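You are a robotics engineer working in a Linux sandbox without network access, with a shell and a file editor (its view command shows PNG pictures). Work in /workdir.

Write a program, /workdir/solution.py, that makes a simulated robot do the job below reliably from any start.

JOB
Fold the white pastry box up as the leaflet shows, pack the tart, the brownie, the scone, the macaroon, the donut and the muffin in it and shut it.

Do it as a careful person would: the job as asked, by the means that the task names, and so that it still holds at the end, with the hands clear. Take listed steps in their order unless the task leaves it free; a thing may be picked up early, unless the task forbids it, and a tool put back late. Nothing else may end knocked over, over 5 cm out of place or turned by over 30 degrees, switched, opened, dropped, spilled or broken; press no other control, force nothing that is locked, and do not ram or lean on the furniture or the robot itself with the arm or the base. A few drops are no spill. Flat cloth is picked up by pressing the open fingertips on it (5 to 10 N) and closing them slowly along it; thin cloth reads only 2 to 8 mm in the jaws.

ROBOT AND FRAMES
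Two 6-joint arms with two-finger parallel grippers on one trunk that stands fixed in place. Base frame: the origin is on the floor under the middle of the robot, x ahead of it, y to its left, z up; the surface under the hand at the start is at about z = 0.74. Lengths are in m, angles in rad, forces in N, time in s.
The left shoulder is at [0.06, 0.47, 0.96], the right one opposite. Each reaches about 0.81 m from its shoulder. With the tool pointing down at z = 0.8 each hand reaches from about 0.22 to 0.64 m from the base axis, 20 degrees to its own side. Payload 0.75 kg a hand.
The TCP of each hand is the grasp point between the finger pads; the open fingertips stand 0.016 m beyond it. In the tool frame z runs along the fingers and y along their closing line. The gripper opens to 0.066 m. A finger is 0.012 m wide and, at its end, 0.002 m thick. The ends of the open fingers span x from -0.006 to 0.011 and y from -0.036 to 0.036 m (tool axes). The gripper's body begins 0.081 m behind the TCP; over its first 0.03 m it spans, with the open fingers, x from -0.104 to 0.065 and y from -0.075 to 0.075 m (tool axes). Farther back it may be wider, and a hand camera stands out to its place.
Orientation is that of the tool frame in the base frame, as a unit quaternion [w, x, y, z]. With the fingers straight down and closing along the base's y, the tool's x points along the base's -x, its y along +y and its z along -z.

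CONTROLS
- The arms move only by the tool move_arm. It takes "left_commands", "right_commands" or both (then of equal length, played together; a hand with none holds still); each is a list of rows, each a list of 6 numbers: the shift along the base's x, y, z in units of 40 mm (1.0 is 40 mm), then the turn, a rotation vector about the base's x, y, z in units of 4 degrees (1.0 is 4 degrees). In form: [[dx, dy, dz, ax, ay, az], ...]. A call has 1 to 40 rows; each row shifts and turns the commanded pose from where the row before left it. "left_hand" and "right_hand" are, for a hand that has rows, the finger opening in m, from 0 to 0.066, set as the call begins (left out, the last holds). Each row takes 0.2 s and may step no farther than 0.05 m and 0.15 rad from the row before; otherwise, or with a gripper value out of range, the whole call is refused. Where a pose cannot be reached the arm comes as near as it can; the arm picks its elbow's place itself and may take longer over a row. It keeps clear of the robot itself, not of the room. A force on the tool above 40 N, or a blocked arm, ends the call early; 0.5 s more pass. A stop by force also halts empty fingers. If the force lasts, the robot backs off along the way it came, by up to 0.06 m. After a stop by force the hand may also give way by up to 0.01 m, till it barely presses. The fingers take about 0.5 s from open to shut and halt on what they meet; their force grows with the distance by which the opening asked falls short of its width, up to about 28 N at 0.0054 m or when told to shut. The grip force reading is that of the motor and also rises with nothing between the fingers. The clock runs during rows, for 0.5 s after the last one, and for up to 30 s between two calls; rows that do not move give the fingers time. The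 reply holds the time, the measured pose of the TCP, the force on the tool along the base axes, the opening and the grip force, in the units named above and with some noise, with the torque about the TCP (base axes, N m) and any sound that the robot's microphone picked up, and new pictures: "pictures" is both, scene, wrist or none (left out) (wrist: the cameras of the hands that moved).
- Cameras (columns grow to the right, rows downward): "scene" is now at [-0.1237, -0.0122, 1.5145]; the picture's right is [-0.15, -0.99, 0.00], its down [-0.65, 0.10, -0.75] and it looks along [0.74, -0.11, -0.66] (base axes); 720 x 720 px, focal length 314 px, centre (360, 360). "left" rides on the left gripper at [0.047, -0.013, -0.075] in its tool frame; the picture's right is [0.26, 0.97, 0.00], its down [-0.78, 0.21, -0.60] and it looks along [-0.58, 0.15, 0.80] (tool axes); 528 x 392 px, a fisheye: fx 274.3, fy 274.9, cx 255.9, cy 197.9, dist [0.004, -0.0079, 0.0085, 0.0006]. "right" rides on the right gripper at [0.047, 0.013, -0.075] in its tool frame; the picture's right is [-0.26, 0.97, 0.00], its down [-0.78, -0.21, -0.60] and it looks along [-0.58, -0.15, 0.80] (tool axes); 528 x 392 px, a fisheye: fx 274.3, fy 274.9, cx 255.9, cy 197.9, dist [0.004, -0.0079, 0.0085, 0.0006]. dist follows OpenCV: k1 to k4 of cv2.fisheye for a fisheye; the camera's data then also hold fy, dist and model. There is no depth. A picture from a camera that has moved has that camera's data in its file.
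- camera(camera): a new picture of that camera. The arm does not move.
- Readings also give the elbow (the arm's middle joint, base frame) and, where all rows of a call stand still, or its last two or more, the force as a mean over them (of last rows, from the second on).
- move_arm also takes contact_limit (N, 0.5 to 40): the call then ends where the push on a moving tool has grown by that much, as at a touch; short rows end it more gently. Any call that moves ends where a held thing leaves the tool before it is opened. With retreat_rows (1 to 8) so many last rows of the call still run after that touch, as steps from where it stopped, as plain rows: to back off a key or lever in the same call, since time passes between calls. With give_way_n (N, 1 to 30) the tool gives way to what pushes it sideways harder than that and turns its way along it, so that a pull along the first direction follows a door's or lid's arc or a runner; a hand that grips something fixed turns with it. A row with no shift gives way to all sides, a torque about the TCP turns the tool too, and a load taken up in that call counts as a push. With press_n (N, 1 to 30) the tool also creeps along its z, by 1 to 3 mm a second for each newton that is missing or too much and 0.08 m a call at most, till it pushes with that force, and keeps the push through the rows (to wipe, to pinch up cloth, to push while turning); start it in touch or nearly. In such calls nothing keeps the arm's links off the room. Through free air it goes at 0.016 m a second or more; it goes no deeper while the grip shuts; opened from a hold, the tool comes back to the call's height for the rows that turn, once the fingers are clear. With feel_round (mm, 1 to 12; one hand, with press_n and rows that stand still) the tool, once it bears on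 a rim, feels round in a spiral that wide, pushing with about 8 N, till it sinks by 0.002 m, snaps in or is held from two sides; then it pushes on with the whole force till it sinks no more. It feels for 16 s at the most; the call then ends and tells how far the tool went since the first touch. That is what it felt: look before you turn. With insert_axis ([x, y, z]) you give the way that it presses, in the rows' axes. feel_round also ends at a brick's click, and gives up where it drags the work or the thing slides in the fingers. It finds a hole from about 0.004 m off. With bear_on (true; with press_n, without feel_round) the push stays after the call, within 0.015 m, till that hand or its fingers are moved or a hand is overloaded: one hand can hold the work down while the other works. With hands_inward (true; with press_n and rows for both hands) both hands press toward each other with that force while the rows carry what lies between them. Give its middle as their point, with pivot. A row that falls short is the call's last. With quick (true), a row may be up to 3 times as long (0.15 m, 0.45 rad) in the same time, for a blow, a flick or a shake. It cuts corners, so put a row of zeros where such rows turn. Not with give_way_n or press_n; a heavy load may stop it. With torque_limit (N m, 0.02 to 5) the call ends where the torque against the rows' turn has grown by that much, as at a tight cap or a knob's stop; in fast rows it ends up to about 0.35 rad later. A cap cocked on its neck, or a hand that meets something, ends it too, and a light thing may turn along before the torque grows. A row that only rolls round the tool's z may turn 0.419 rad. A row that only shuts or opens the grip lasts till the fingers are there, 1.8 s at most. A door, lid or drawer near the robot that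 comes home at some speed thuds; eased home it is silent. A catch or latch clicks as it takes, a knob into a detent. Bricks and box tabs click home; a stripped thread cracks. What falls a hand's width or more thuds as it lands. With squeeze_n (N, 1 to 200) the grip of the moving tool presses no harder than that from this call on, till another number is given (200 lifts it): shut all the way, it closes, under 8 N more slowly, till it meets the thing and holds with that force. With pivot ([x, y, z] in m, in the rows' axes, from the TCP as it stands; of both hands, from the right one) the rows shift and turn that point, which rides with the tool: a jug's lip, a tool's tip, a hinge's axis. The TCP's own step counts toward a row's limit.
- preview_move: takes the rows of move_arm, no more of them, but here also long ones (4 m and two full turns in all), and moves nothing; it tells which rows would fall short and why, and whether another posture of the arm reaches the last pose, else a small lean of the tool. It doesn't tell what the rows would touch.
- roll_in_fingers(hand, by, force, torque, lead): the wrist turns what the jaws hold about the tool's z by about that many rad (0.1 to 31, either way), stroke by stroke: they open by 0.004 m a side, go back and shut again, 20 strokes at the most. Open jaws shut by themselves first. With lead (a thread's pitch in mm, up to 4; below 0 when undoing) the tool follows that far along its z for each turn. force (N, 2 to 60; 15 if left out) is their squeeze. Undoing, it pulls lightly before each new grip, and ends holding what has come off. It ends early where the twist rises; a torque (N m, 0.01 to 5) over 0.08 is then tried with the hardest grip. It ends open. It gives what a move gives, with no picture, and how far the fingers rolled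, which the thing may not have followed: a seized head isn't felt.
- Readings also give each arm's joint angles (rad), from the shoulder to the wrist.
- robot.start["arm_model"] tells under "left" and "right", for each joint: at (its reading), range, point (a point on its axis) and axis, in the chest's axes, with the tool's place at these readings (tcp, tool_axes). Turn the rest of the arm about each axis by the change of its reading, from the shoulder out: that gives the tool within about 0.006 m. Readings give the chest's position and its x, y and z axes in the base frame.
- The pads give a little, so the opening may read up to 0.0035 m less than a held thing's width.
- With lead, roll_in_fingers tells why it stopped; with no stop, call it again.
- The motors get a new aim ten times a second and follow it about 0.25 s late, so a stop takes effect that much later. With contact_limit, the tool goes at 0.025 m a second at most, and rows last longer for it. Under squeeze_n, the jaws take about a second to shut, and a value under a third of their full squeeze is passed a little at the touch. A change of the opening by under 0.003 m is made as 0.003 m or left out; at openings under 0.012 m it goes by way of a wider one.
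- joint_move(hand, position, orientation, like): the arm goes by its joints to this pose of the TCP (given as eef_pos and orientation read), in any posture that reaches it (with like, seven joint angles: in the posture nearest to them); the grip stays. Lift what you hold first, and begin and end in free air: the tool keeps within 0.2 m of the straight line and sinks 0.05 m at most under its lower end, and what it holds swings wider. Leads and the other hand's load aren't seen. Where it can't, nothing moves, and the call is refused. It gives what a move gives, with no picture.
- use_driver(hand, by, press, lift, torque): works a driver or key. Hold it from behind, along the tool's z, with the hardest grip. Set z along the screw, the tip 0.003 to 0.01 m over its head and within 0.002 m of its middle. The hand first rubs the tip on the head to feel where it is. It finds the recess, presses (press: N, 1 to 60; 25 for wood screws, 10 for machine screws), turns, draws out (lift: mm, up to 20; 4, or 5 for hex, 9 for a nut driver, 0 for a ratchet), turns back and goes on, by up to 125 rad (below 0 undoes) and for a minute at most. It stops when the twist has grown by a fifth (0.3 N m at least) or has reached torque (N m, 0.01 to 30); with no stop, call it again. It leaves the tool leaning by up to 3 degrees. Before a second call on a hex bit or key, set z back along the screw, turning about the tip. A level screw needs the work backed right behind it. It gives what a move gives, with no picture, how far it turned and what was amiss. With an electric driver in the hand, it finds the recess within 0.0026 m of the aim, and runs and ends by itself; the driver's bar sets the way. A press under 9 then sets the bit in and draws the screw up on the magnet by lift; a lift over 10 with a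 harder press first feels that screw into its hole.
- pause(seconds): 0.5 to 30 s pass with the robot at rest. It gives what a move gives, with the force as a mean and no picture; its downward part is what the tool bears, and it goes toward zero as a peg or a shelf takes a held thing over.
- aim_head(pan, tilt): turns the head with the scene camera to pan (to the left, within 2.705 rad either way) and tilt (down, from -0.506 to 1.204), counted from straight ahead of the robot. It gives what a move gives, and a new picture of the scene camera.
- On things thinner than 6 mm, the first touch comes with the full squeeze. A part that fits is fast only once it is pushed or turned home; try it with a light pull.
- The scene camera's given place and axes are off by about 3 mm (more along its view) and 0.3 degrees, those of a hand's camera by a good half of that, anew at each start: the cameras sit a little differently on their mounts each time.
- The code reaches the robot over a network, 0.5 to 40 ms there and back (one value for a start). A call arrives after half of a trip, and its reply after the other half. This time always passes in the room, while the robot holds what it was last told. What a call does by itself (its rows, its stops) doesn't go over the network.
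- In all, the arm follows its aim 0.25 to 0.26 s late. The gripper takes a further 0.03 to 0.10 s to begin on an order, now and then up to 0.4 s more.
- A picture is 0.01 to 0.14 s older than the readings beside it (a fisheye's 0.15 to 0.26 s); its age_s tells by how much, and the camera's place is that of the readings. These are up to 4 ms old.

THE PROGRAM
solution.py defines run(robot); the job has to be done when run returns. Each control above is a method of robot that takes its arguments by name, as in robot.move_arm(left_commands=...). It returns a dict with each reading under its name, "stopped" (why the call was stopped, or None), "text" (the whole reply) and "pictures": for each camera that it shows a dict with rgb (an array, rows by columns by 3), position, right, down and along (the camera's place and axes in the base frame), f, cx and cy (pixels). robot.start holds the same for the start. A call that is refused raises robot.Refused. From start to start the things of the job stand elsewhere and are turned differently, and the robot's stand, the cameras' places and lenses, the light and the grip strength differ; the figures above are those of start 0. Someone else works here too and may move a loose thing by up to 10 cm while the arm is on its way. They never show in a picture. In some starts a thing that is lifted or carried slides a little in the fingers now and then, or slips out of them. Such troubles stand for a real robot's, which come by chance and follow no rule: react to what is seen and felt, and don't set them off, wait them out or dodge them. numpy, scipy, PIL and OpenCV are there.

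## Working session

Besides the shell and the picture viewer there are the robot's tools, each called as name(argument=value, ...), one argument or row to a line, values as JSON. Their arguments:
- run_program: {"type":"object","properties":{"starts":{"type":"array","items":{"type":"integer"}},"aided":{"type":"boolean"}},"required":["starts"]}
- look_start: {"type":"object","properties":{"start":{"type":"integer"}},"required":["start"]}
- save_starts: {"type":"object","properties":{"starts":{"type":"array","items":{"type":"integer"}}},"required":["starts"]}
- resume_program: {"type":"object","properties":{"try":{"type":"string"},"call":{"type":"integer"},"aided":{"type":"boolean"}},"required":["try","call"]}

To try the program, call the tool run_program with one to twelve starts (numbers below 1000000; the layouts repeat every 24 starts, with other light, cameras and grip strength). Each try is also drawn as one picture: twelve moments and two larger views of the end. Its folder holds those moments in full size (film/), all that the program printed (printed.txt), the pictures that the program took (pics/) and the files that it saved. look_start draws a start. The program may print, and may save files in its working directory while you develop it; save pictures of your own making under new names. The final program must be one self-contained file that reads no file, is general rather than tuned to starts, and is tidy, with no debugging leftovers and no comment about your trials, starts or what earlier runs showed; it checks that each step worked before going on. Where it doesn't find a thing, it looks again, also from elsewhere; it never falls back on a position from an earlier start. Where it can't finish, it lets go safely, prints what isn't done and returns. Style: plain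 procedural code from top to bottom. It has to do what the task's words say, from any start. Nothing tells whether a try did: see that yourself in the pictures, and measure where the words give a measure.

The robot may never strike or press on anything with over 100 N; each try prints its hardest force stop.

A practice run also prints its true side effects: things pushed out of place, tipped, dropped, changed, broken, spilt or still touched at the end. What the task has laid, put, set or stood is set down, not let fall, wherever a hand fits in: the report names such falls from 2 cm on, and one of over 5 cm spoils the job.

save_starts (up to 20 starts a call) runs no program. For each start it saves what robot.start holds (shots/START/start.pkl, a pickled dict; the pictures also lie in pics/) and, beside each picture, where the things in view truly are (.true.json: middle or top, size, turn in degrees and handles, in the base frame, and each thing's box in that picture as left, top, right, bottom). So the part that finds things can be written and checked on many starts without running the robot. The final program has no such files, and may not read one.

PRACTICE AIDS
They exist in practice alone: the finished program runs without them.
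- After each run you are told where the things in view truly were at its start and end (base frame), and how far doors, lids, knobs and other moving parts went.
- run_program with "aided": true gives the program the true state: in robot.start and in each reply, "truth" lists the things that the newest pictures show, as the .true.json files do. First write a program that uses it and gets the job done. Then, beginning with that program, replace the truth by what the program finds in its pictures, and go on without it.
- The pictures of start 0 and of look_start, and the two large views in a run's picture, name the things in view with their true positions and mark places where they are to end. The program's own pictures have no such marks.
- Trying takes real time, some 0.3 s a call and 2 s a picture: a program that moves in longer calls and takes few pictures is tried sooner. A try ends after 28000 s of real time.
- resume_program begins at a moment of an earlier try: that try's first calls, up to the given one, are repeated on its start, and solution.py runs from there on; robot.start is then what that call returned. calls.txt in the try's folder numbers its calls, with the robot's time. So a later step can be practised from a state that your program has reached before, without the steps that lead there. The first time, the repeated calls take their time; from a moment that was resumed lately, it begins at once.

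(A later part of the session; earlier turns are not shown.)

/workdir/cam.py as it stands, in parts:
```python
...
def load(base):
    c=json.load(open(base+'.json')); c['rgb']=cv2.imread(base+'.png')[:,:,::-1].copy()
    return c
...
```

```bash
cd /workdir && cat dev/p3_move.py dev/p4_plan.py dev/p5_hold.py
```

```text
# ---------------------------------------------------------------- moving the arms
# The joints sag and stick. Each command is therefore led by the sag, and by the friction band
# in the direction of travel; both are trimmed from what free moves really did.

SAG = np.array([0.0, 0.0038, 0.0017, 0.0, 0.02, 0.0])
BAND_FIXED = np.array([0.0025, 0.004, 0.007, 0.0025, 0.0025, 0.0025])
BAND_PER_LOAD = np.array([0.0, 0.002, 0.0, 0.0, 0.0, 0.0])
STIFFNESS = np.array([150.0, 265.0, 230.0, 50.0, 130.0, 20.0])
TIP = np.array([0.004, 0.0, 0.016])
OPEN = 0.066


def start_arms(robot):
    reply = robot.start
    state['robot'], state['reply'], state['arm'] = robot, reply, {}
    for hand in HANDS:
        q = read_joints(reply, hand)
        aim = forward(hand, q - 0.4 * SAG * gravity_torque(hand, q))
        state['arm'][hand] = {'q': q, 'aim': aim, 'goal': forward(hand, q), 'opening': OPEN, 'push': np.zeros(6),
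                              'trim': np.zeros((6, 2)), 'doubt': np.tile(np.diag([0.008 ** 2, 0.002 ** 2]), (6, 1, 1))}
        state['arm'][hand]['doubt'][1, 1, 1] = 0.004 ** 2


def pose_now(hand):
    return true_pose(hand, state['arm'][hand]['q'])


def tip_now(hand, point=TIP):
    tcp, tool = pose_now(hand)
    return tcp + tool @ point


def tool_axes(heading, toward=None, lean=0.0):
    """Fingers down with the camera facing `heading` (rad), then tipped by `lean` degrees toward a direction."""
    tool = about_z(heading) @ np.diag([-1.0, 1.0, -1.0])
    return tool if not lean else turn(np.cross(toward, UP), lean) @ tool


def tip_pose(place, tool, point=TIP):
    """The pose that puts a point of the tool at a place."""
    return np.asarray(place) - tool @ point, tool


def fill_in(start, poses, step, degrees):
    rows = []
    for tcp, tool in poses:
        swing = rotvec(tool @ start[1].T)
        tip0, tip1 = start[0] + start[1] @ TIP, tcp + tool @ TIP
        n = max(1, int(np.ceil(max(np.linalg.norm(tip1 - tip0) / step, np.degrees(np.linalg.norm(swing)) / degrees) - 1e-6)))
        for k in range(1, n + 1):
            rows.append(tip_pose(tip0 + (tip1 - tip0) * k / n, from_rotvec(swing * k / n) @ start[1]))
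        start = (tcp, tool)
    return rows


def pressing(force, point=TIP, way=-UP):
    """A push of so many newtons along a direction, given at a point of the tool."""
    return np.r_[force * np.asarray(way, float), point]


def push_torque(hand, q, push):
    lever = forward(hand, q)[1] @ push[3:]
    return jacobian(hand, q).T @ np.r_[push[:3], np.cross(lever, push[:3])]


def sag_and_band(hand, q, torque=0.0):
    load, trim = gravity_torque(hand, q), state['arm'][hand]['trim']
    band = BAND_FIXED + BAND_PER_LOAD * np.abs(load - torque) + trim[:, 1]
    return trim[:, 0] - SAG * load + torque / STIFFNESS, np.maximum(band, 0.001)


def plan_rows(hand, poses, push):
    """Rows that make the arm pass through the poses while its push changes to `push`;
    and for each row its joints, travel sides and aim."""
    arm = state['arm'][hand]
    q, aim = arm['q'], arm['aim']
    lead, band = sag_and_band(hand, q, push_torque(hand, q, arm['push']))
    side = np.clip((inverse(hand, *aim, q) - q - lead) / band, -1, 1)
    plan = []
    for k, (tcp, tool) in enumerate(poses):
        wanted = joints_for(hand, tcp, tool, q)
        side = np.clip(side + (wanted - q) / (0.004 if push[:3].any() else 0.0015), -1, 1)
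        q = wanted
        share = min(1.0, (k + 1) / min(3, len(poses)))
        lead, band = sag_and_band(hand, q, share * push_torque(hand, q, push) + (1 - share) * push_torque(hand, q, arm['push']))
        target = forward(hand, q + lead + side * band)
        shift, swing = target[0] - aim[0], rotvec(target[1] @ aim[1].T)
        scale = min(1.0, 0.048 / max(np.linalg.norm(shift), 1e-9), 0.145 / max(np.linalg.norm(swing), 1e-9))
        row = np.round(np.r_[shift / 0.04, np.degrees(swing) / 4] * scale, 3)
        aim = (aim[0] + row[:3] * 0.04, from_rotvec(np.radians(row[3:] * 4)) @ aim[1])
        plan.append((row.tolist(), q, side, aim))
    return plan


def learn_friction(hand, wanted, side):
    arm = state['arm'][hand]
    for j in np.flatnonzero(np.abs(side) > 0.9):
        h = np.array([1.0, side[j]])
        gain = arm['doubt'][j] @ h / (h @ arm['doubt'][j] @ h + 0.004 ** 2)
        arm['trim'][j] += gain * np.clip(wanted[j] - arm['q'][j], -0.03, 0.03)
        arm['doubt'][j] -= np.outer(gain, h @ arm['doubt'][j])


def take_reply(reply):
    state['reply'] = reply
    state['sounds'] = state.get('sounds', '') + ' '.join(line for line in reply['text'].split('\n') if 'click' in line or 'thud' in line)
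    for hand in HANDS:
        if hand + '_eef_pos' in reply:
            state['arm'][hand]['q'] = read_joints(reply, hand)
    return reply


def move(paths, grip=None, push=None, step=0.022, degrees=5.0, touching=(), wait=0, look=False, **options):
    """Take the hands in `paths` through their poses. `push` holds what hands press with, `touching`
    names others that may bear on something. Returns False if the robot stopped or fell short."""
    push = {hand: (push or {}).get(hand, np.zeros(6)) for hand in paths}
    poses = {hand: fill_in(state['arm'][hand]['goal'], path, step, degrees) for hand, path in paths.items()}
    count = max(len(p) for p in poses.values()) + wait + (1 if look else 0)
    plans = {hand: plan_rows(hand, p + p[-1:] * (count - len(p)), push[hand]) for hand, p in poses.items()}
    for hand, opening in (grip or {}).items():
        options[hand + '_hand'] = state['arm'][hand]['opening'] = opening
    for first in range(0, count, 40):
        last = min(first + 40, count)
        rows = {hand + '_commands': [entry[0] for entry in plan[first:last]] for hand, plan in plans.items()}
        reply = take_reply(state['robot'].move_arm(pictures='wrist' if look and last == count else 'none', **rows, **options))
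        short = 'out of reach' in reply['text'] or 'short by' in reply['text']
        for hand, plan in plans.items():
            arm = state['arm'][hand]
            arm['aim'], arm['goal'] = plan[last - 1][3], poses[hand][min(last, len(poses[hand])) - 1]
            arm['push'] = push[hand]
            arm['doubt'][:, 0, 0] += 0.0007 ** 2 + 0.003 ** 2 * min(1.0, np.abs(plan[last - 1][1] - plan[first][1])[:3].sum())
            if reply['stopped'] or short:
                arm['aim'], arm['goal'] = forward(hand, arm['q'] + sag_and_band(hand, arm['q'])[0]), pose_now(hand)
                arm['push'] = np.zeros(6)
                arm['doubt'][:, 0, 0] += 0.01 ** 2
            elif last == count and hand not in touching and not push[hand][:3].any():
                learn_friction(hand, *plan[-1][1:3])
        if reply['stopped'] or short:
            return False
    return True


def snapshot(camera):
    reply = dict(state['reply'], **state['robot'].camera(camera=camera))
    return make_view(take_reply(reply), camera)


def box_point(x, y, z=0.0):
    """A place given in the box frame, z from the table."""
    box = state['x'][BOX]
    return about_z(box[2]) @ [x, y, z] + [box[0], box[1], TABLE]


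def box_way(x, y, z=0.0):
    return about_z(state['x'][BOX[2]]) @ np.array([x, y, z], float)


def in_box(place):
    box = state['x'][BOX]
    return (np.asarray(place) - [box[0], box[1], TABLE]) @ about_z(box[2])


def box_heading(degrees):
    return state['x'][BOX[2]] + np.radians(degrees)


# ---------------------------------------------------------------- reach and clearance

PLATFORM_FRONT, PLATFORM_TOP = 0.172, 0.835
REST = {'left': (0.27, 0.43, 1.02), 'right': (0.27, -0.43, 1.02)}


def strain(hand, tcp, tool):
    """How near poses are to the arm's limits: 0 is easy, over 1 is not to be used."""
    w = tcp - WRIST_TO_TCP * tool[..., 2] - SHOULDER[hand]
    reach = np.linalg.norm(w, axis=-1)
    slope, crook = np.arctan2(np.hypot(w[..., 0], w[..., 1]), w[..., 2]), np.arccos(np.minimum(reach / 0.605, 1))
    pitch, shoulder = slope + crook, slope - crook - ELBOW_BEND
    waist = np.arctan2(w[..., 1], w[..., 0])
    across = np.stack([-np.sin(waist), np.cos(waist), 0 * waist], -1)
    forearm = np.stack([np.sin(pitch) * np.cos(waist), np.sin(pitch) * np.sin(waist), np.cos(pitch)], -1)
    m = np.stack([np.cross(across, forearm), across, forearm], -2) @ tool
    roll, bend = np.arctan2(m[..., 1, 2], m[..., 0, 2]), np.arccos(np.clip(m[..., 2, 2], -1, 1))
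    spin = np.arctan2(m[..., 2, 1], -m[..., 2, 0])
    terms = [(reach - 0.52) / 0.072, (0.24 - reach) / 0.08, (0.6 - bend) / 0.35, (bend - 1.75) / 0.3,
             (np.abs(roll) - 1.9) / 0.8, (np.abs(spin) - 2.2) / 0.65, (np.abs(waist) - 1.7) / 0.5, (shoulder - 0.93) / 0.2]
    return np.maximum(np.max(terms, 0), 0)


def hand_balls(opening):
    """Balls (x, y, z, radius) in the tool frame that cover the hand; the first six are the fingers' ends."""
    balls = [(x, s * (opening / 2 + y), z, r) for x, y, z, r in
             ((0.003, 0.003, 0.006, 0.007), (0.001, 0.007, -0.009, 0.012), (-0.001, 0.013, -0.03, 0.019),
              (-0.003, 0.016, -0.058, 0.027)) for s in (1, -1)]
    balls += [(0.0, y, -0.097, 0.025) for y in (-0.058, -0.029, 0.0, 0.029, 0.058)]
    balls += [(-0.05, 0.0, -0.115, 0.028), (-0.08, 0.0, -0.108, 0.031), (0.04, 0.0, -0.097, 0.026)]
    return np.array(balls + [(0.0, 0.0, z, 0.042) for z in (-0.135, -0.17, -0.205)])


def placed_balls(tcp, tool, opening):
    balls = hand_balls(opening)
    return tcp[..., None, :] + balls[:, :3] @ np.swapaxes(tool, -1, -2), balls[:, 3]


def arm_balls(hand, pose, opening):
    centres, radii = placed_balls(*pose, opening)
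    elbow, wrist = chain(hand, inverse(hand, *pose))[2][2:4]
    return np.vstack([centres, np.linspace(wrist, elbow, 6)]), np.r_[radii, np.full(6, 0.05)]


def gap_between(one, other):
    distance = np.linalg.norm(one[0][..., :, None, :] - other[0], axis=-1)
    return (distance - one[1][:, None] - other[1]).min((-1, -2))


def gap_to_room(balls):
    """Clearance of a hand's body from the table, and of all of it from the robot's platform."""
    centres, radii = balls
    table = (centres[..., 6:, 2] - radii[6:] - TABLE).min(-1)
    outside = np.maximum(centres[..., [0, 2]] - [PLATFORM_FRONT, PLATFORM_TOP], 0)
    return np.minimum(table, (np.linalg.norm(outside, axis=-1) - radii).min(-1))


def trouble_of(hand, poses, opening=OPEN, avoid=None):
    """How near some poses come to the arm's limits, the room and the other hand; over 1 is too near."""
    tcp, tool = np.array([pose[0] for pose in poses]), np.array([pose[1] for pose in poses])
    balls = placed_balls(tcp, tool, opening)
    trouble = np.maximum(strain(hand, tcp, tool), (0.025 - gap_to_room(balls)) / 0.02)
    if avoid is not None:
        trouble = np.maximum(trouble, (0.05 - gap_between(balls, avoid)) / 0.032)
    return trouble.max()


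def swept_balls(hand, poses, opening):
    balls = [arm_balls(hand, pose, opening) for pose in poses]
    return np.vstack([b[0] for b in balls]), np.concatenate([b[1] for b in balls])


def in_the_way(hand):
    """The balls of the other arm as it stands."""
    arm = state['arm'][other(hand)]
    return arm_balls(other(hand), arm['goal'], arm['opening'])


def best_of(hand, options, poses_of, dislike, opening=OPEN, avoid=None):
    """The option whose poses suit the hand best, and its trouble."""
    best = (np.inf, None, None)
    for option in sorted(options, key=lambda o: dislike(*o)):
        if dislike(*option) >= best[0]:
            break
        trouble = trouble_of(hand, poses_of(*option), opening, avoid)
        best = min(best, (trouble ** 2 + 5 * (trouble > 1) + dislike(*option), option, trouble), key=lambda b: b[0])
    return best[1:]


def raised(pose, height):
    """The pose lifted till the lowest part of the hand is at least `height` over the table."""
    centres, radii = placed_balls(*pose, OPEN)
    lowest = min((centres[:, 2] - radii).min(), (pose[0] + pose[1] @ TIP)[2])
    return pose[0] + UP * max(0.0, TABLE + height - lowest), pose[1]


def route(hand, pose, height, retreat):
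    """Poses that lead up, across by the joints, and to just over the given pose.
    On the way across, the waist swings outward by `retreat`."""
    start = raised(state['arm'][hand]['goal'], height)
    first, last = inverse(hand, *start, state['arm'][hand]['q']), inverse(hand, *raised(pose, height))
    count = int((np.abs(last - first).max() + 2 * retreat) / 0.125) + 1
    outward = np.array([retreat if hand == 'left' else -retreat, 0, 0, 0, 0, 0])
    steps = [first + (last - first) * t + outward * min(1, 4 * t, 4 - 4 * t) for t in np.linspace(0, 1, count + 1)]
    poses = [raised(forward(hand, q), height) for q in steps]
    return [raised(p, PLATFORM_TOP + 0.025 - TABLE) if gap_to_room(placed_balls(*p, OPEN)) < 0.015 else p for p in poses]


def other(hand):
    return HANDS[1 - HANDS.index(hand)]


def rest_pose(hand):
    return np.array(REST[hand]), tool_axes(0.0)


def travel(hand, pose, height=0.08, **options):
    """Take a hand through free air to a pose, by a way that keeps clear of the other arm."""
    avoid, best = in_the_way(hand), (-np.inf, None)
    for retreat, extra in ((0, 0), (0.2, 0), (0, 0.08), (0.4, 0), (0.4, 0.08), (0.7, 0.08)):
        poses = route(hand, pose, height + extra, retreat)
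        gaps = [gap_between(arm_balls(hand, p, OPEN), avoid) for p in poses]
        best = max(best, (min(gaps), poses), key=lambda b: b[0])
        if min(gaps) >= min(0.04, gaps[0], gaps[-1]):
            break
    return move({hand: best[1] + [pose]}, step=0.04, degrees=8.0, **options)

# ---------------------------------------------------------------- holding and sliding the box

def lowest_corner(tool, y):
    """The corner of a fingertip that meets a level surface first."""
    slope = np.clip(-tool[2, 0] / 0.05, -1, 1)
    return np.array([0.004 + 0.005 * slope, y, 0.016])


def jaws(hand):
    return state['reply'][hand + '_grip_width'], state['reply'][hand + '_finger_force']


def hold_pose(place, heading, lean):
    tool = tool_axes(heading, about_z(heading)[:, 0], lean)
    return tip_pose(place, tool, lowest_corner(tool, 0.0))


def plan_hold(hand, places, avoid=None):
    """The best pose for pressing both open fingertips on one of some places of the box, the first ones preferred."""
    def pose(index, swing, lean):
        place = box_point(*places[index])
        away = place - SHOULDER[hand]
        return hold_pose(place, np.arctan2(away[1], away[0]) + swing, lean)

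    option, trouble = best_of(hand, product(range(len(places)), np.radians(np.arange(-45, 46, 15)), range(5, 51, 5)),
                              lambda *o: [pose(*o)],
                              lambda index, swing, lean: 0.03 * index + 0.3 * swing ** 2 + ((lean - 38) / 50) ** 2, OPEN, avoid)
    return pose(*option), trouble


def hold(hand, pose, force=18):
    travel(hand, (pose[0] + 0.012 * UP, pose[1]), grip={hand: OPEN}, squeeze_n=200)
    move({hand: [pose]}, push={hand: pressing(force, lowest_corner(pose[1], 0.0))}, step=0.004, wait=1)


def is_pressing(hand):
    return bool(state['arm'][hand]['push'][:3].any())


def hold_for(worker, poses, opening, places):
    """Have the other hand hold the box down at one of the places, clear of the worker's poses."""
    hand, avoid = other(worker), swept_balls(worker, poses, opening)
    if is_pressing(hand) and gap_between(in_the_way(worker), avoid) > 0.03:
        return
    pose, trouble = plan_hold(hand, places, avoid)
    print('   hold',in_box(pose[0])*1000,trouble,gap_between(arm_balls(hand,pose,OPEN),avoid))
    if is_pressing(hand):
        lift_off(hand)
    if gap_between(arm_balls(hand, raised(pose, 0.06), OPEN), in_the_way(hand)) < 0.03:
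        travel(worker, rest_pose(worker))
    hold(hand, pose)


def look_close(hand, moved=0.005):
    """Fit the box to the picture that came with the hand's last move."""
    view = make_view(state['reply'], hand)
    loosen(BOX, [moved, moved, 4 * moved])
    before=state['x'][BOX].copy()
    count, share = fit_view(view, (16, 10, 6, 4, 3, 2))
    if count >= 15 and share > 0.4:
        accept(view)
    print('   look',count,'%.2f'%share,'step',(state['x'][BOX]-before)*1000,'vs truth',truth_error())
    return view


def lift_off(hand, height=0.03):
    tcp, tool = state['arm'][hand]['goal']
    move({hand: [(tcp + 0.004 * UP, tool)]}, step=0.002, touching=(hand,))
    move({hand: [(tcp + height * UP, tool)]})


def slide_box(hand, target, force=10):
    """Slide the box to a new pose under the fingertips that hold it."""
    start, (tcp, tool) = state['x'][BOX].copy(), state['arm'][hand]['goal']
    change = np.r_[target[:2] - start[:2], wrap(target[2] - start[2])]
    poses = []
    for share in np.linspace(0.1, 1, 10):
        swing = about_z(change[2] * share)
        poses.append((swing @ (tcp - [*start[:2], 0]) + [*(start[:2] + share * change[:2]), 0], swing @ tool))
    point, way = lowest_corner(tool, 0.0), unit(poses[-1][0] - tcp)
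    move({hand: poses}, push={hand: pressing(force, point, 0.3 * way - UP)}, step=0.01, degrees=3)
    state['x'][BOX] = start + change
    loosen(BOX, [0.004, 0.004, 0.03])


def shift_aim(hand, shifts, **options):
    """Plain rows: the command shifts by these vectors, with nothing added for sag or friction."""
    rows = [np.round(np.r_[np.asarray(shift) / 0.04, 0, 0, 0], 3).tolist() for shift in shifts]
    arm = state['arm'][hand]
    reply = take_reply(state['robot'].move_arm(**{hand + '_commands': rows}, **options))
    arm['aim'], arm['goal'] = (arm['aim'][0] + np.sum(rows, 0)[:3] * 0.04, arm['aim'][1]), pose_now(hand)
    arm['opening'] = options.get(hand + '_hand', arm['opening'])
    return reply


def set_jaws(hand, opening, squeeze=200, rows=3):
    return shift_aim(hand, np.zeros((rows, 3)), squeeze_n=squeeze, **{hand + '_hand': opening})
```

```bash
cd /workdir && cat dev/p6_fold.py dev/dbg.py dev/e15.py dev/e16.py; cat mke.sh st.sh last.sh wv.sh
```

```text
# ---------------------------------------------------------------- working at a crease
# A spot is a place on a crease with a way to stand over it: the jaws close across the crease, `finger`
# is the outer one, and the tool leans along the crease. Depths run inward from the crease, heights up
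# from the table; a tilt leans the hand's body inward.

WIDTH = {'side': WALL, 'wing': 0.043, 'flap': 0.044, 'front': WALL}


def crease_spot(name, offset, finger, lean):
    _, crease, reach, _ = PANELS[name]
    inward = -box_way(*reach)
    along = np.cross(inward, UP)
    tool = turn(inward, lean) @ tool_axes(np.arctan2(along[1], along[0]) + (np.pi if finger > 0 else 0))
    return {'name': name, 'at': box_point(*crease) + offset * along, 'inward': inward, 'along': along, 'tool': tool,
            'finger': finger, 'width': WIDTH[name.rstrip('+-')]}


def inner_tip(spot, opening):
    """The inner fingertip in the tool frame; the outer one for an opening below zero."""
    return lowest_corner(spot['tool'], -spot['finger'] * opening / 2)


def inner_pose(spot, depth, height, tilt, opening):
    tool = turn(-spot['along'], tilt) @ spot['tool']
    return tip_pose(spot['at'] + depth * spot['inward'] + height * UP, tool, inner_tip(spot, opening))


def outer_pose(spot, depth, height, tilt, opening):
    return inner_pose(spot, depth, height, tilt, -opening)


def tip_heights(hand, spot):
    """Heights of the inner and the outer fingertip over the table."""
    return np.array([tip_now(hand, inner_tip(spot, s * jaws(hand)[0]))[2] - TABLE for s in (1, -1)])


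def tip_depth(hand, spot):
    return (tip_now(hand, inner_tip(spot, jaws(hand)[0])) - spot['at']) @ spot['inward']


def pin(hand, spot, depth, height, tilt, opening, force, share=1.0, **options):
    """Press with the inner fingertip, which bears `share` of the force; the outer one bears the rest."""
    point = inner_tip(spot, (2 * share - 1) * opening)
    options = dict({'step': 0.004, 'degrees': 4.0}, **options)
    return move({hand: [inner_pose(spot, depth, height, tilt, opening)]}, push={hand: pressing(force, point)}, **options)


def feel_level(hand, spot, depth):
    """Heights at which the inner fingertip meets the card and the outer one the table."""
    pin(hand, spot, depth, 0.0045, -4.5, OPEN, 10, share=0, wait=1)
    outer = tip_heights(hand, spot)[1]
    pin(hand, spot, depth, CARD, 0.5, OPEN, 10, degrees=2, wait=1)
    return np.array([tip_heights(hand, spot)[0], outer])


def pinch_up(hand, spot, depth, touch, gap, tilts):
    """Pin the floor with the inner fingertip, catch the wall's edge with the outer one and tilt the hand.
    Returns the angle at which the wall was last felt between the fingers."""
    tilt = -np.degrees((touch[0] - touch[1] - gap) / OPEN) - 0.2
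    for _ in range(3):
        pin(hand, spot, depth, touch[0], tilt, OPEN, 20, share=0.7 if gap else 0.5, degrees=1, wait=1)
        error = np.diff(tip_heights(hand, spot) - touch)[0] - gap
        if abs(error) < 0.0003 + gap:
            break
        tilt -= 1.3 * np.degrees(error / OPEN)
    set_jaws(hand, 0.03 if gap else spot['width'], 7, 6)
    depth, reached = tip_depth(hand, spot), 0.0
    for tilt in tilts:
        pin(hand, spot, depth, touch[0], tilt, jaws(hand)[0], 18, degrees=5)
        opening, force = jaws(hand)
        print('   tilt',tilt,rep(hand,spot,''))
        if force < 2.5 or opening < spot['width'] - 0.002:
            break
        reached = np.degrees(np.arcsin(min((tip_heights(hand, spot)[1] - touch[1] + 2 * gap) / spot['width'], 1)))
    move({hand: [inner_pose(spot, depth, 0.008, tilt, jaws(hand)[0])]}, touching=(hand,), step=0.004, wait=1)
    move({hand: [inner_pose(spot, 0.006, 0.016, 0, OPEN)]}, grip={hand: OPEN}, squeeze_n=200, look=True)
    return reached


def spring_back(degrees):
    """The angle a crease keeps after it was bent this far."""
    return max(0.0, 0.55 * (degrees - 12))


def plan_pinch(hand, name):
    def poses(*option):
        return [inner_pose(crease_spot(name, *option), 0.008, 0.0, tilt, OPEN) for tilt in (-4, 12, 28)]

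    return best_of(hand, product(np.arange(-0.08, 0.081, 0.02), (1, -1), (0, 6, -6, 12, -12)), poses,
                   lambda offset, finger, lean: (offset / 0.2) ** 2 + (lean / 12) ** 2)


def start_side(hand, name):
    """Pinch a side wall off the table till a fingertip fits under its edge."""
    option, trouble = plan_pinch(hand, name)
    print(name,option,trouble)
    depth = OPEN - WALL - 0.006
    travel(hand, inner_pose(crease_spot(name, *option), depth, 0.018, -4.5, OPEN), grip={hand: OPEN}, squeeze_n=200, look=True)
    look_close(hand)
    spot = crease_spot(name, *option)
    move({hand: [inner_pose(spot, depth, 0.012, -4.5, OPEN)]})
    touch = feel_level(hand, spot, depth)
    print('touch',touch*1000,rep(hand,spot,''))
    reached = pinch_up(hand, spot, depth, touch, 0.0, (8, 14))
    look_close(hand)
    reached = pinch_up(hand, crease_spot(name, *option), depth, touch, 0.001, (12, 22, 28))
    state['x'][CREASE[name]] = np.radians(spring_back(reached))
    look_close(hand)
    return reached


def sweep_pose(spot, angle, bite, tilt, opening):
    """The outer finger carries a flap at this angle, with the flap's edge `bite` above the fingertip."""
    angle, lean = np.radians(angle), np.radians(min(-tilt, 90 - angle))
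    depth = -spot['width'] * np.cos(angle) + bite * np.sin(lean)
    return outer_pose(spot, depth, max(spot['width'] * np.sin(angle) - bite * np.cos(lean) + CARD, 0.002), tilt, opening)


SWEEP_OPENING = 0.03


def plan_sweep(hand, name, offsets, tilts):
    def poses(offset, finger, lean, tilt):
        spot = crease_spot(name, offset, finger, lean)
        return [sweep_pose(spot, angle, 0.012, tilt, SWEEP_OPENING) for angle in (0, 90, 150)]

    option, trouble = best_of(hand, product(offsets, (1, -1), range(-40, 41, 10), tilts), poses,
                              lambda offset, finger, lean, tilt: ((offset - offsets[0]) / 0.15) ** 2 + (lean / 55) ** 2
                              + ((tilt - tilts[0]) / 25) ** 2, SWEEP_OPENING)
    print('sweep',name,option,trouble)
    return option[:3], option[3], poses(*option)


def sweep_over(hand, spot, tilt, start, bite, end=152):
    """Carry a flap from its angle now to nearly flat over its parent, and let it spring back."""
    bite += 0.002
    poses = [sweep_pose(spot, angle, bite, tilt, SWEEP_OPENING) for angle in np.arange(start + 8, end, 9)]
    move({hand: poses}, touching=(hand,), step=0.012)
    move({hand: [sweep_pose(spot, end, bite, tilt, SWEEP_OPENING)]}, push={hand: pressing(5, inner_tip(spot, -SWEEP_OPENING))}, wait=1, look=True)
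    print('   end',rep(hand,spot,''),parts(state['reply']))
    poses = [sweep_pose(spot, angle, bite, tilt, SWEEP_OPENING) for angle in range(end - 15, 70, -15)]
    move({hand: poses + [raised(poses[-1], 0.07)]}, touching=(hand,), step=0.015)
    state['x'][CREASE[spot['name']]] = np.radians(spring_back(end))


FRONT_HOLDS = [(0, -0.16), (0.05, -0.16), (-0.05, -0.16), (0, -0.185), (0.06, -0.185), (-0.06, -0.185)]


def fold_side(hand, name):
    option, tilt, poses = plan_sweep(hand, name, (0.0, 0.03, -0.03, 0.06, -0.06), (-18, -12))
    hold_for(hand, poses, SWEEP_OPENING, FRONT_HOLDS)
    angle = np.degrees(state['x'][CREASE[name]])
    bite = np.clip(WALL * np.sin(np.radians(angle)) - 0.001, 0.006, 0.014)
    spot = crease_spot(name, *option)
    tcp, tool = sweep_pose(spot, angle, bite, tilt, SWEEP_OPENING)
    travel(hand, (tcp - 0.01 * spot['inward'] + 0.02 * UP, tool), grip={hand: SWEEP_OPENING}, look=True)
    look_close(hand)
    spot = crease_spot(name, *option)
    tcp, tool = sweep_pose(spot, angle, bite, tilt, SWEEP_OPENING)
    move({hand: [(tcp - 0.008 * spot['inward'], tool), (tcp + 0.001 * spot['inward'], tool)]}, step=0.004, touching=(hand,))
    sweep_over(hand, spot, tilt, angle, bite)


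def ear_pose(name, flip, lean, angle, height=0.036):
    """The jaws hold an ear, bent by this angle, near its free end; the side wall is held nearly upright."""
    end, inward = box_way(*PANELS[name][2]), -box_way(*PANELS[PANELS[name][0]][2])
    slant = turn(np.cross(inward, UP), 6)
    swing = slant @ turn(np.cross(end, inward), angle)
    tool = tool_axes(np.arctan2(end[1], end[0]) + flip * np.pi, end, lean)
    hinge = box_point(0, 0, CARD) + EAR_Y * end - SIDE_X * inward
    return tip_pose(hinge + swing @ (0.04 * end + height * UP), swing @ tool)


def plan_ear(hand, name):
    return best_of(hand, product((0, 1), range(-20, 21, 5)),
                   lambda flip, lean: [ear_pose(name, flip, lean, angle) for angle in range(0, 151, 25)],
                   lambda flip, lean: (lean / 30) ** 2, 0.01)


def fold_ear(hand, name):
    option, trouble = plan_ear(hand, name)
    print('ear',name,option,trouble)
    hold_for(hand, [ear_pose(name, *option, angle) for angle in range(0, 151, 25)], 0.02, FRONT_HOLDS)
    travel(hand, ear_pose(name, *option, 0, 0.07), grip={hand: 0.04}, squeeze_n=200, look=True)
    look_close(hand)
    move({hand: [ear_pose(name, *option, 0)]}, step=0.01)
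    set_jaws(hand, 0.0, 200, 4)
    print('  grasp',jaws(hand))
    move({hand: [ear_pose(name, *option, angle) for angle in range(8, 153, 8)]}, degrees=8.2, touching=(hand,), wait=2, look=True)
    print('  end',jaws(hand),parts(state['reply']))
    move({hand: [ear_pose(name, *option, angle) for angle in range(144, 79, -8)]}, degrees=8.2, touching=(hand,))
    set_jaws(hand, 0.025)
    move({hand: [ear_pose(name, *option, 80, 0.075)]})
    state['x'][CREASE[name]] = np.radians(78)

import pickle, time
np.set_printoptions(linewidth=200, precision=1, suppress=True)
LOG = []
def parts(r):
    out=[]
    for t in r.get('truth',[]):
        n=t['name'].replace('white pastry box','').strip().replace('left ','-').replace('right ','+').replace(' wall','').replace('lid ','')
        if 'now' in t and abs(t['now'])>0.5: out.append(f"{n}={t['now']:.0f}")
        elif n=='': out.append(f"BOX{t['centre']} {t['yaw']:.0f} t{t['tilt']}")
    return ' | '.join(out)
_take=take_reply
def take_reply(reply):
    _take(reply); state['calls']=state.get('calls',0)+1
    if reply.get('pictures'): LOG.append((state['calls'],state.get('tag',''),reply,state['x'].copy(),state['cov'].copy()))
    extra=[l for l in reply['text'].split('\n') if l and not l.startswith(('left_','right_','chest','head','time','left joints','right joints','stops so far','taken'))]
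    if extra: print('  !!',state['calls'],[e[:150] for e in extra])
    return reply
def say(tag,hand,point=TIP):
    a=state['arm'][hand]; p,R=pose_now(hand); g=a['goal']; r=state['reply']
    print(state['calls'],tag,hand[0],'tip',in_box(p+R@point)*1000,'err',(p+R@point-g[0]-g[1]@point)@about_z(state['x'][BOX[2]])*1000,np.degrees(rotvec(R@g[1].T)),'F',np.array(r[hand+'_ft_force']).round(),'w%.1f/%.0f'%(r[hand+'_grip_width']*1000,r[hand+'_finger_force']),parts(r) if r.get('pictures') else '')
def dump():
    pickle.dump((LOG,state['mount']),open('log.pkl','wb'))
def save_state():
    s={k:v for k,v in state.items() if k not in('robot','reply','views')}
    pickle.dump(s,open('state_%d.pkl'%state['calls'],'wb'))
def view_pose(hand,target,heading,lean,height):
    way=np.array([np.cos(heading),np.sin(heading),0]); tool=tool_axes(heading,way,lean)
    down=np.radians(26+lean)
    cam=np.array([target[0],target[1],TABLE+height])-way*height*np.tan(down)
    return cam-tool@state['mount'][hand][0],tool
def setup(robot):
    start_estimate(); start_arms(robot); state['calls']=0
    V={c:make_view(robot.start,c) for c in robot.start['pictures']}
    state['mount']={h:find_mount(V[h]) for h in HANDS}
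    pose,sc=find_blank(V['scene']); reset(BOX,pose,[0.02,0.02,0.05])
    fit_view(V['scene'],(4,3,2,2)); accept(V['scene'])
    fit_view(V['left'],(12,8,5,3,2),rough_aim(V['left'])); accept(V['left'])
    for h in HANDS: state['arm'][h]['goal']=pose_now(h)
    for hand,looks in (('left',((0,0.1,-60,-10,0.26),(0,-0.05,-100,15,0.2),(0,0.05,0,-20,0.2),(0.0,0.2,20,0,0.2))),('right',((0,-0.08,80,15,0.24),(0,-0.1,40,25,0.19),(0,-0.13,110,25,0.17)))):
        for k,(x,y,hd,lean,ht) in enumerate(looks):
            move({hand:[view_pose(hand,box_point(x,y),np.radians(hd),lean,ht)]},look=True)
            v=make_view(state['reply'],hand)
            f=fit_view(v,(12,8,5,3,2),rough_aim(v) if k==0 else None); accept(v); say('cal %d %.2f'%f,hand)
        print(hand,state['x'][ARM[hand]]*1000,state['x'][BOX]*1000,state['arm'][hand]['trim'].T.ravel()*1000)
CALLS=[]
class Spy:
    def __init__(s,robot): s.r=robot; s.start=robot.start
    def __getattr__(s,name):
        f=getattr(s.r,name)
        def g(**k):
            r=f(**k); CALLS.append((name,k,{a:b for a,b in r.items() if a!='pictures'})); return r
        return g
def dump_calls():
    pickle.dump(CALLS,open('calls.pkl','wb'))
def heights(h):
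    p,R=pose_now(h); w=state['reply'][h+'_grip_width']
    return np.array([in_box(p+R@[x,s*w/2,0.016])[2] for s in (1,-1) for x in (-0.001,0.009)])*1000
TRUE_NAMES={'left side':'side-','right side':'side+','left front ear':'front ear-','right front ear':'front ear+','left back ear':'back ear-','right back ear':'back ear+','front wall':'front','wall top':'top','inner wall':'inner','back wall':'back','lid':'lid','left lid wing':'wing-','right lid wing':'wing+','lid flap':'flap'}
def true_box(r):
    T={t['name'].replace('white pastry box','').strip():t for t in r.get('truth',[])}
    if '' not in T: return None
    b=np.r_[T['']['centre'][:2],np.radians(T['']['yaw'])]
    return b
def follow_truth():
    r=state['reply']; b=true_box(r)
    if b is None: return
    if 'bias' not in state: state['bias']=state['x'][BOX]-b
    state['x'][BOX]=b+state['bias']
    for t in r['truth']:
        n=TRUE_NAMES.get(t['name'].replace('white pastry box','').strip())
        if n: state['x'][CREASE[n]]=np.radians(t['now'])
def load_state(robot,blob):
    import base64
    state.update(pickle.loads(base64.b64decode(blob))); state['robot']=robot; state['reply']=robot.start
def peek(tag=''):
    v=snapshot('scene'); print(state['calls'],tag,parts(state['reply'])); follow_truth(); return v
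NAMES={v:k for k,v in TRUE_NAMES.items()}
def ang(name):
    t=[t['now'] for t in state['reply'].get('truth',[]) if t['name'].replace('white pastry box','').strip()==NAMES[name]]
    return t[0] if t else -99
def rep(hand,spot,t):
    h=tip_heights(hand,spot)*1000; w,f=jaws(hand)
    tilt=np.degrees(np.arcsin((h[1]-h[0])/1000/max(w,0.003)).clip(-2,2))
    return '%s(D%.1f z%.1f/%.1f w%.1f f%.0f%s)'%(t,tip_depth(hand,spot)*1000,h[0],h[1],w*1000,f,' A=%.1f'%ang(spot['name']) if state['reply'].get('pictures') else '')
MIDS={'floor':(0,0),'front':(0,-0.1305),'top':(0,-0.159),'inner':(0,-0.187),'back':(0,0.1305),'lid':(0,0.2575),'flap':(0,0.3805)}
for _s,_t in ((1,'+'),(-1,'-')): MIDS.update({'side'+_t:(_s*0.127,0),'front ear'+_t:(_s*0.127,-0.1315),'back ear'+_t:(_s*0.127,0.131),'wing'+_t:(_s*0.119,0.2575)})
def follow_truth():
    r=state['reply']; b=true_box(r); seen={}
    for t in r.get('truth',[]):
        k=t['name'].replace('white pastry box','').strip(); n='floor' if k=='' else TRUE_NAMES.get(k)
        if n: seen[n]=t['centre']
        if n and n!='floor': state['x'][CREASE[n]]=np.radians(t['now'])
    if b is None: return
    def res(p):
        fr=panel_frames(p,state['x'][CREASES])
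        return np.r_[np.concatenate([(fr[n][0]@[*MIDS[n],0]+fr[n][1]-c)[:2] for n,c in seen.items()]),(p[2]-b[2])*0.1]
    b=least_squares(res,b,loss='soft_l1',f_scale=0.001).x
    if 'bias' not in state: state['bias']=state['x'][BOX]-b
    state['x'][BOX]=b+state['bias']
def peek2():
    snapshot('scene'); return state['reply']

def truth_pose(r):
    b=true_box(r); seen={}; A=state['x'][CREASES].copy()
    for t in r.get('truth',[]):
        k=t['name'].replace('white pastry box','').strip(); n='floor' if k=='' else TRUE_NAMES.get(k)
        if n: seen[n]=t['centre']
        if n and n!='floor': A[HINGES.index(n)]=np.radians(t['now'])
    if b is None: return None,A
    def res(p):
        fr=panel_frames(p,A)
        return np.r_[np.concatenate([(fr[n][0]@[*MIDS[n],0]+fr[n][1]-c)[:2] for n,c in seen.items()]),(p[2]-b[2])*0.1]
    return least_squares(res,b,loss='soft_l1',f_scale=0.001).x,A
def truth_error():
    b,A=truth_pose(state['reply'])
    return None if b is None else (state['x'][BOX]-b)*1000
def see(tag='',moved=0.01):
    v=snapshot('scene'); state['x'][CREASES]=truth_pose(state['reply'])[1]
    loosen(BOX,[moved,moved,4*moved]); f=fit_view(v,(8,5,3,2,2)); accept(v)
    print(state['calls'],tag,parts(state['reply']),'fit %d %.2f'%f,truth_error())
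def shift(hand,target):
    if not is_pressing(hand): hold(hand,plan_hold(hand,[(0,0)])[0])
    slide_box(hand,np.array(target))
def run(robot):
    load_state(robot,BLOB); see()
    shift('left',(0.43,0.28,-0.05)); lift_off('left'); see()
    for name in ('side-','side+'):
        print('reached',start_side('left',name)); move({'left':[raised(state['arm']['left']['goal'],0.06)]}); see()
    save_state()
    for name in ('side+','side-'):
        fold_side('left',name); see(); save_state()
    for name in ('back ear-','front ear-'):
        fold_ear('left',name); see(); save_state()
    travel('left',rest_pose('left')); shift('right',(0.375,0.28,state['x'][BOX[2]])); lift_off('right'); see(); save_state()
    for name in ('back ear+','front ear+'):
        fold_ear('left',name); see(); save_state()
    dump()
    print(' '*3500)
def angs(*names):
    return ' '.join('%s=%.1f'%(n,ang(n)) for n in names)
def run(robot):
    load_state(robot,BLOB); peek(); hand='left'
    name='back ear+'; side='side+'; end=box_way(0,1); spot=crease_spot(side,0,-1,0)
    travel(hand,ear_pose(spot,end,-28,EAR_OPENING),grip={hand:EAR_OPENING})
    for a in (-15,-5,5,15,25,40,60):
        move({hand:[ear_pose(spot,end,a,EAR_OPENING)]},touching=(hand,),look=True,wait=1)
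        print(a,in_box(tip_now(hand,inner_tip(spot,EAR_OPENING)))*1000,angs(side,name))
    move({hand:[ear_pose(spot,end,a,EAR_OPENING) for a in (30,0,-28)]},touching=(hand,))
    move({hand:[raised(state['arm'][hand]['goal'],0.08)]}); peek()
    # grasp the ear and spin
    def grasp(a,lean_out):
        tilt=turn(-spot['along'],-lean_out); up=tilt@UP
        hinge=spot['at']+EAR_Y*end; sw=turn(up,a*np.sign(np.cross(end,spot['inward'])@UP))
        return tip_pose(hinge+sw@(0.03*end)+0.028*up,sw@tilt@spot['tool'])
    travel(hand,grasp(0,10),grip={hand:0.04}); set_jaws(hand,0,200,5)
    for a in (0,10,20,35,50,70,90):
        move({hand:[grasp(a,10)]},touching=(hand,),look=True,wait=1); print('spin',a,angs(side,name),jaws(hand),state['reply']['left_torque'])
    set_jaws(hand,0.04); move({hand:[raised(state['arm'][hand]['goal'],0.08)]}); peek()
    print(' '*3500)
#!/bin/bash
./mk.sh $(cd dev; ls p[0-9]_*.py) dbg.py state.py "$@"
#!/bin/bash
# st.sh run_dir call -> dev/state.py
python - "$1" "$2" <<'P'
import sys,base64,glob
f=glob.glob(f'/workdir/runs/{sys.argv[1]}*/state_{sys.argv[2]}.pkl')[0]
open('/workdir/dev/state.py','w').write('BLOB=%r\n'%base64.b64encode(open(f,'rb').read()).decode())
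print(f)
P
#!/bin/bash
# usage: last.sh [first line] [last line] [width]
d=$(ls -d /workdir/runs/* | tail -1); grep -v '^\.\?$' $d/printed.txt | sed -n "${1:-1},${2:-400}p" | sed "s/BOX\[/B[/; s/, 0.741\]/]/" | grep -v "^ *$" | cut -c1-${3:-170}
#!/bin/bash
# wv.sh run cols scale names...
d=$(ls -d /workdir/runs/$1* | head -1); c=$2; s=$3; shift 3
python - "$d" "$c" "$s" "$@" <<'P'
import sys,glob
sys.path.insert(0,'/workdir')
from montage import mont
d=sys.argv[1]
fs=[f for n in sys.argv[4:] for f in sorted(glob.glob(f'{d}/pics/{n}*.png'))]
mont(fs,'/workdir/pics/m.png',int(sys.argv[2]),scale=float(sys.argv[3]))
P
```

View /workdir/start0/pics/000_scene.png

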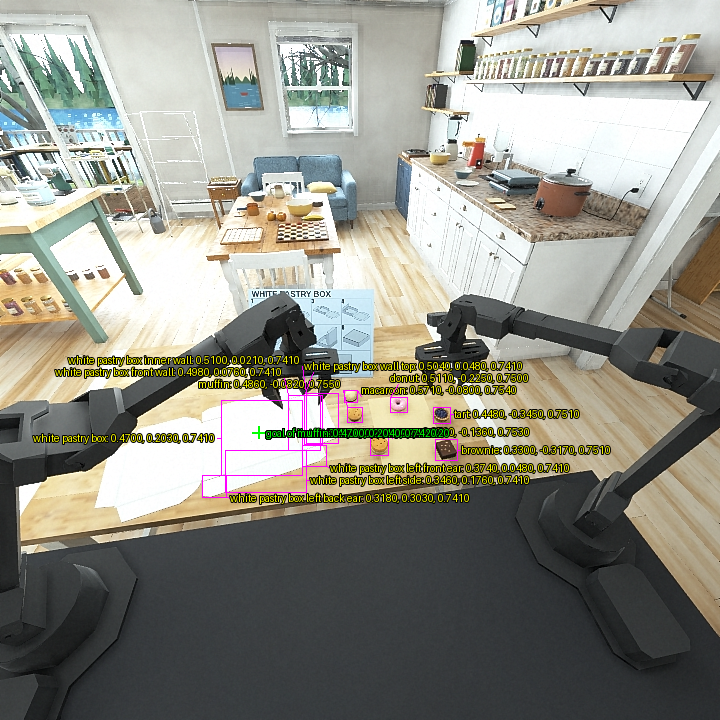

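View /workdir/pics/top0.png

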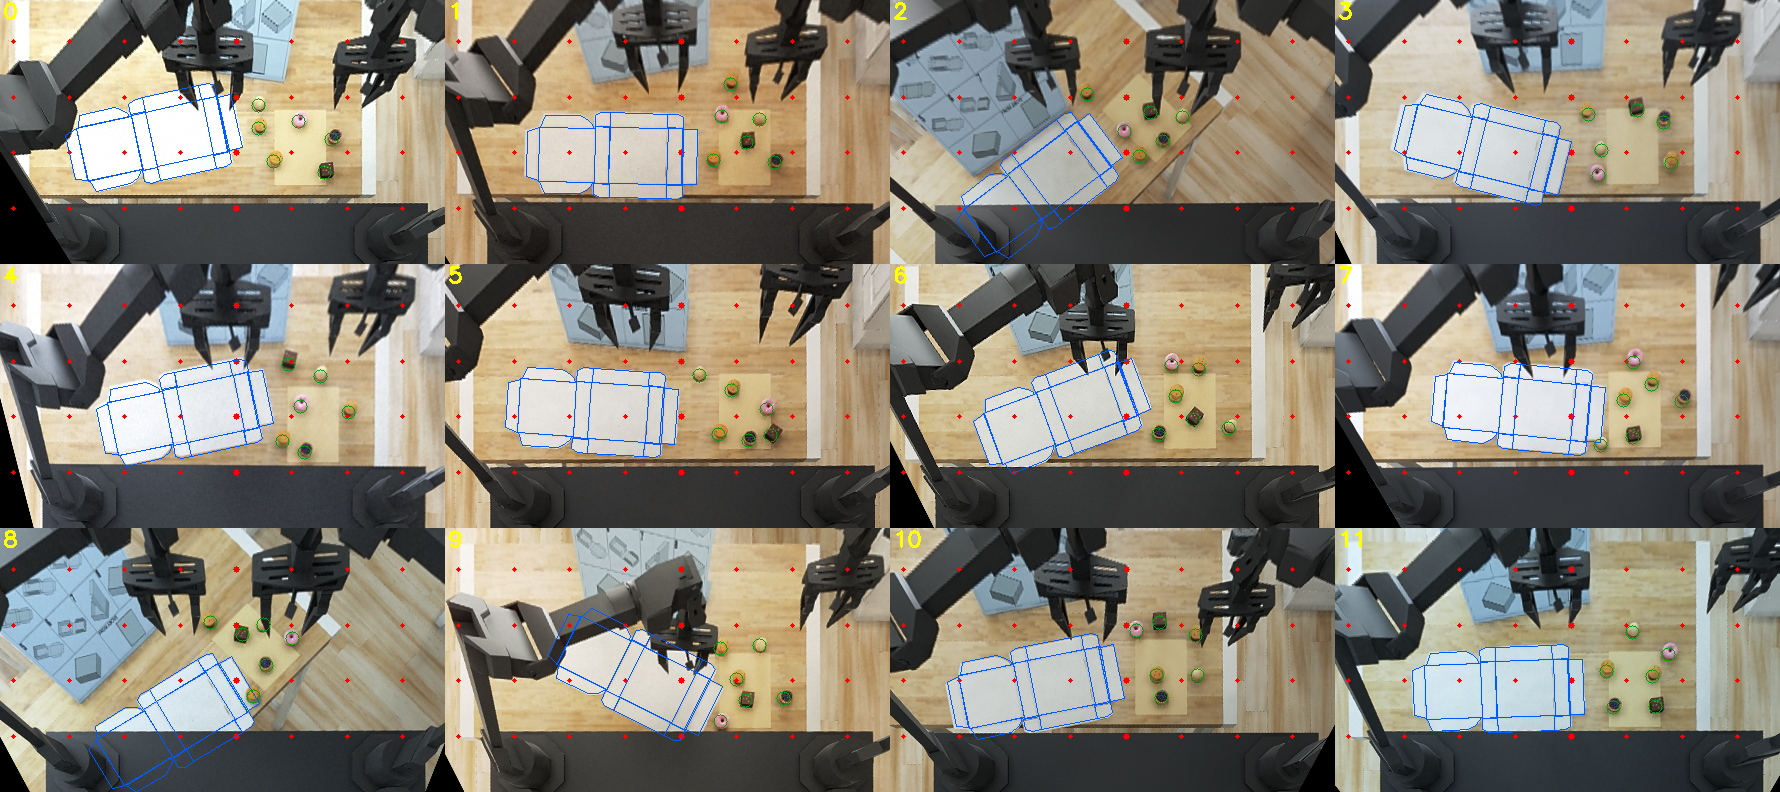

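View /workdir/pics/top1.png

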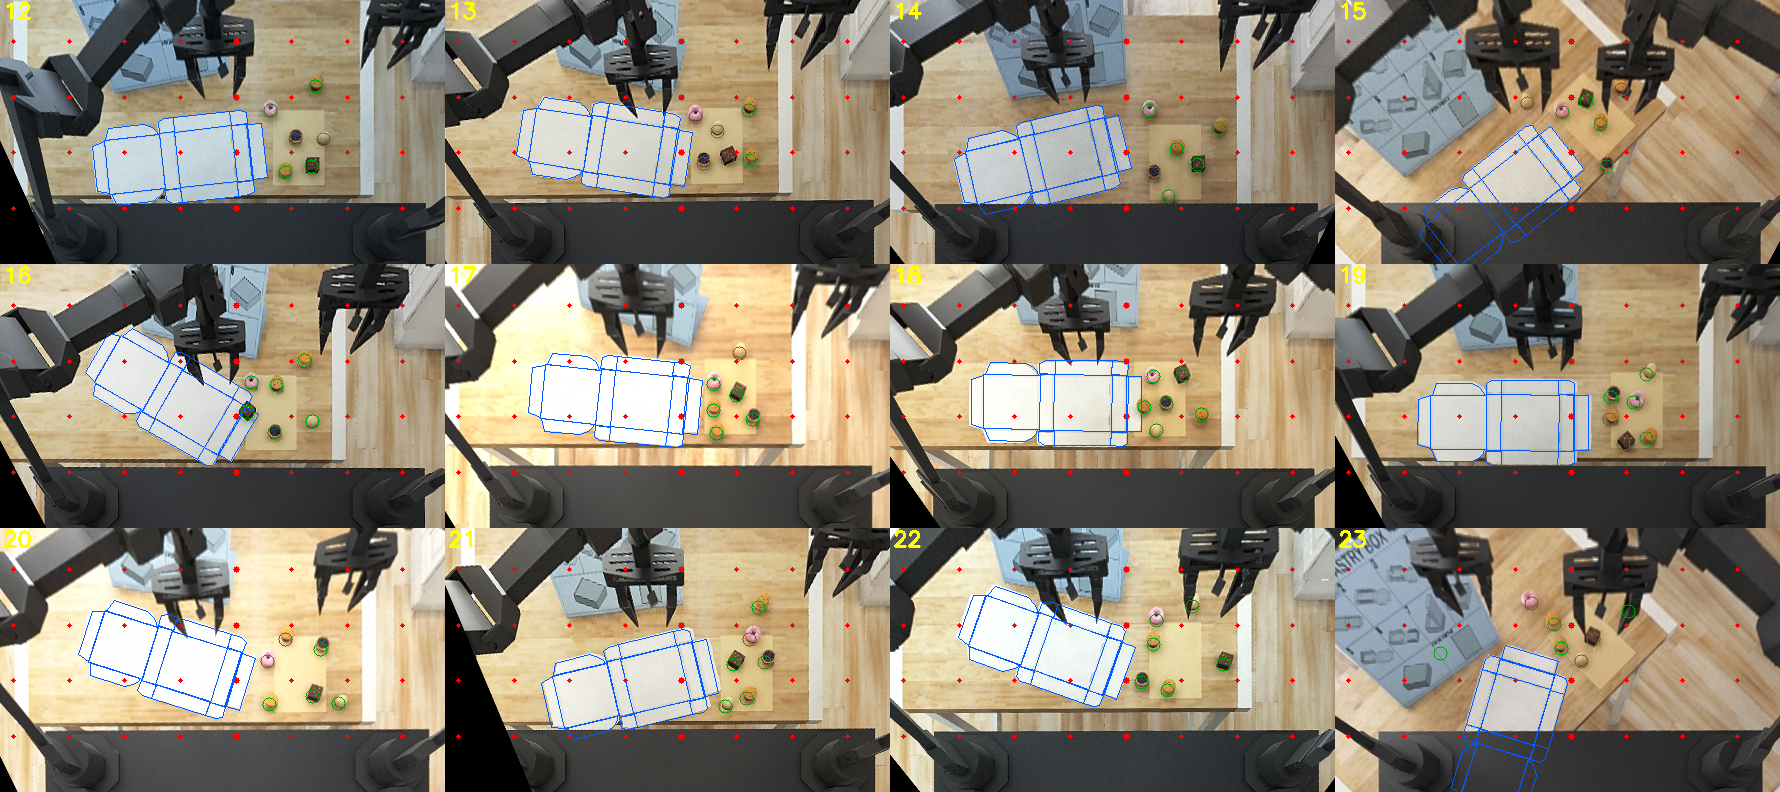

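```bash
cd /workdir && cat top.py; nproc; python - <<'P'
import pickle,numpy as np
t=pickle.load(open('true_pose.pkl','rb'))
for k in range(24): print(k,np.round(t[k][:2],3),round(np.degrees(t[k][2])),end=' | ')
P
```

```text
import pickle,numpy as np,cv2,json,sys
exec(open('dev/p1_core.py').read()); exec(open('dev/p2_model.py').read())
TP=pickle.load(open('true_pose.pkl','rb'))
def top(s,cell=0.0036):
    r=pickle.load(open(f'shots/{s}/start.pkl','rb')); v=make_view(r,'scene')
    xs=np.arange(0.95,0.0,-cell); ys=np.arange(0.85,-0.75,-cell)
    P=np.dstack([*np.meshgrid(xs,ys,indexing='ij'),np.full((len(xs),len(ys)),TABLE)])
    px=to_pixels(v,P).astype(np.float32)
    im=cv2.remap(r['pictures']['scene']['rgb'],px[...,0],px[...,1],cv2.INTER_LINEAR)
    f=lambda x,y:(int((0.85-y)/cell),int((0.95-x)/cell))
    for x in (0.2,0.4,0.6,0.8):
        for y in np.arange(-0.6,0.81,0.2): cv2.circle(im,f(x,y),2 if abs(y)>0.01 else 3,(255,0,0),-1)
    fr=panel_frames(np.array(TP[s]),np.zeros(14))
    for n,(R,t) in fr.items():
        pts=np.array([f(*(R@[a,b,0]+t)[:2]) for a,b in PANELS[n][3]]); cv2.polylines(im,[pts],True,(0,90,255),1)
    for t in json.load(open(f'shots/{s}/pics/000_scene.true.json'))['things']:
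        if 'box' not in t['name']: cv2.circle(im,f(*t['centre'][:2]),7,(0,160,0),1)
    cv2.putText(im,str(s),(3,18),0,0.7,(255,255,0),2)
    return im
if __name__=='__main__':
    for k,rng in enumerate((range(12),range(12,24))):
        ims=[top(s) for s in rng]
        cv2.imwrite(f'pics/top{k}.png',np.vstack([np.hstack(ims[i:i+4]) for i in (0,4,8)])[...,::-1])
2
0 [0.47  0.203] 12 | 1 [0.389 0.153] -1 | 2 [0.336 0.24 ] 37 | 3 [0.394 0.227] -14 | 4 [0.428 0.092] 12 | 5 [0.415 0.226] -4 | 6 [0.446 0.142] 20 | 7 [0.426 0.095] -5 | 8 [0.292 0.146] 32 | 9 [0.385 0.083] -27 | 10 [0.393 0.232] 11 | 11 [0.371 0.166] 2 | 12 [0.385 0.108] 6 | 13 [0.409 0.182] -9 | 14 [0.391 0.209] 13 | 15 [0.287 0.179] 38 | 16 [0.429 0.152] -30 | 17 [0.455 0.141] -6 | 18 [0.449 0.155] -1 | 19 [0.378 0.148] 0 | 20 [0.451 0.16 ] -18 | 21 [0.404 0.092] 13 | 22 [0.496 0.199] -19 | 23 [0.297 0.2  ] 73 | 
```

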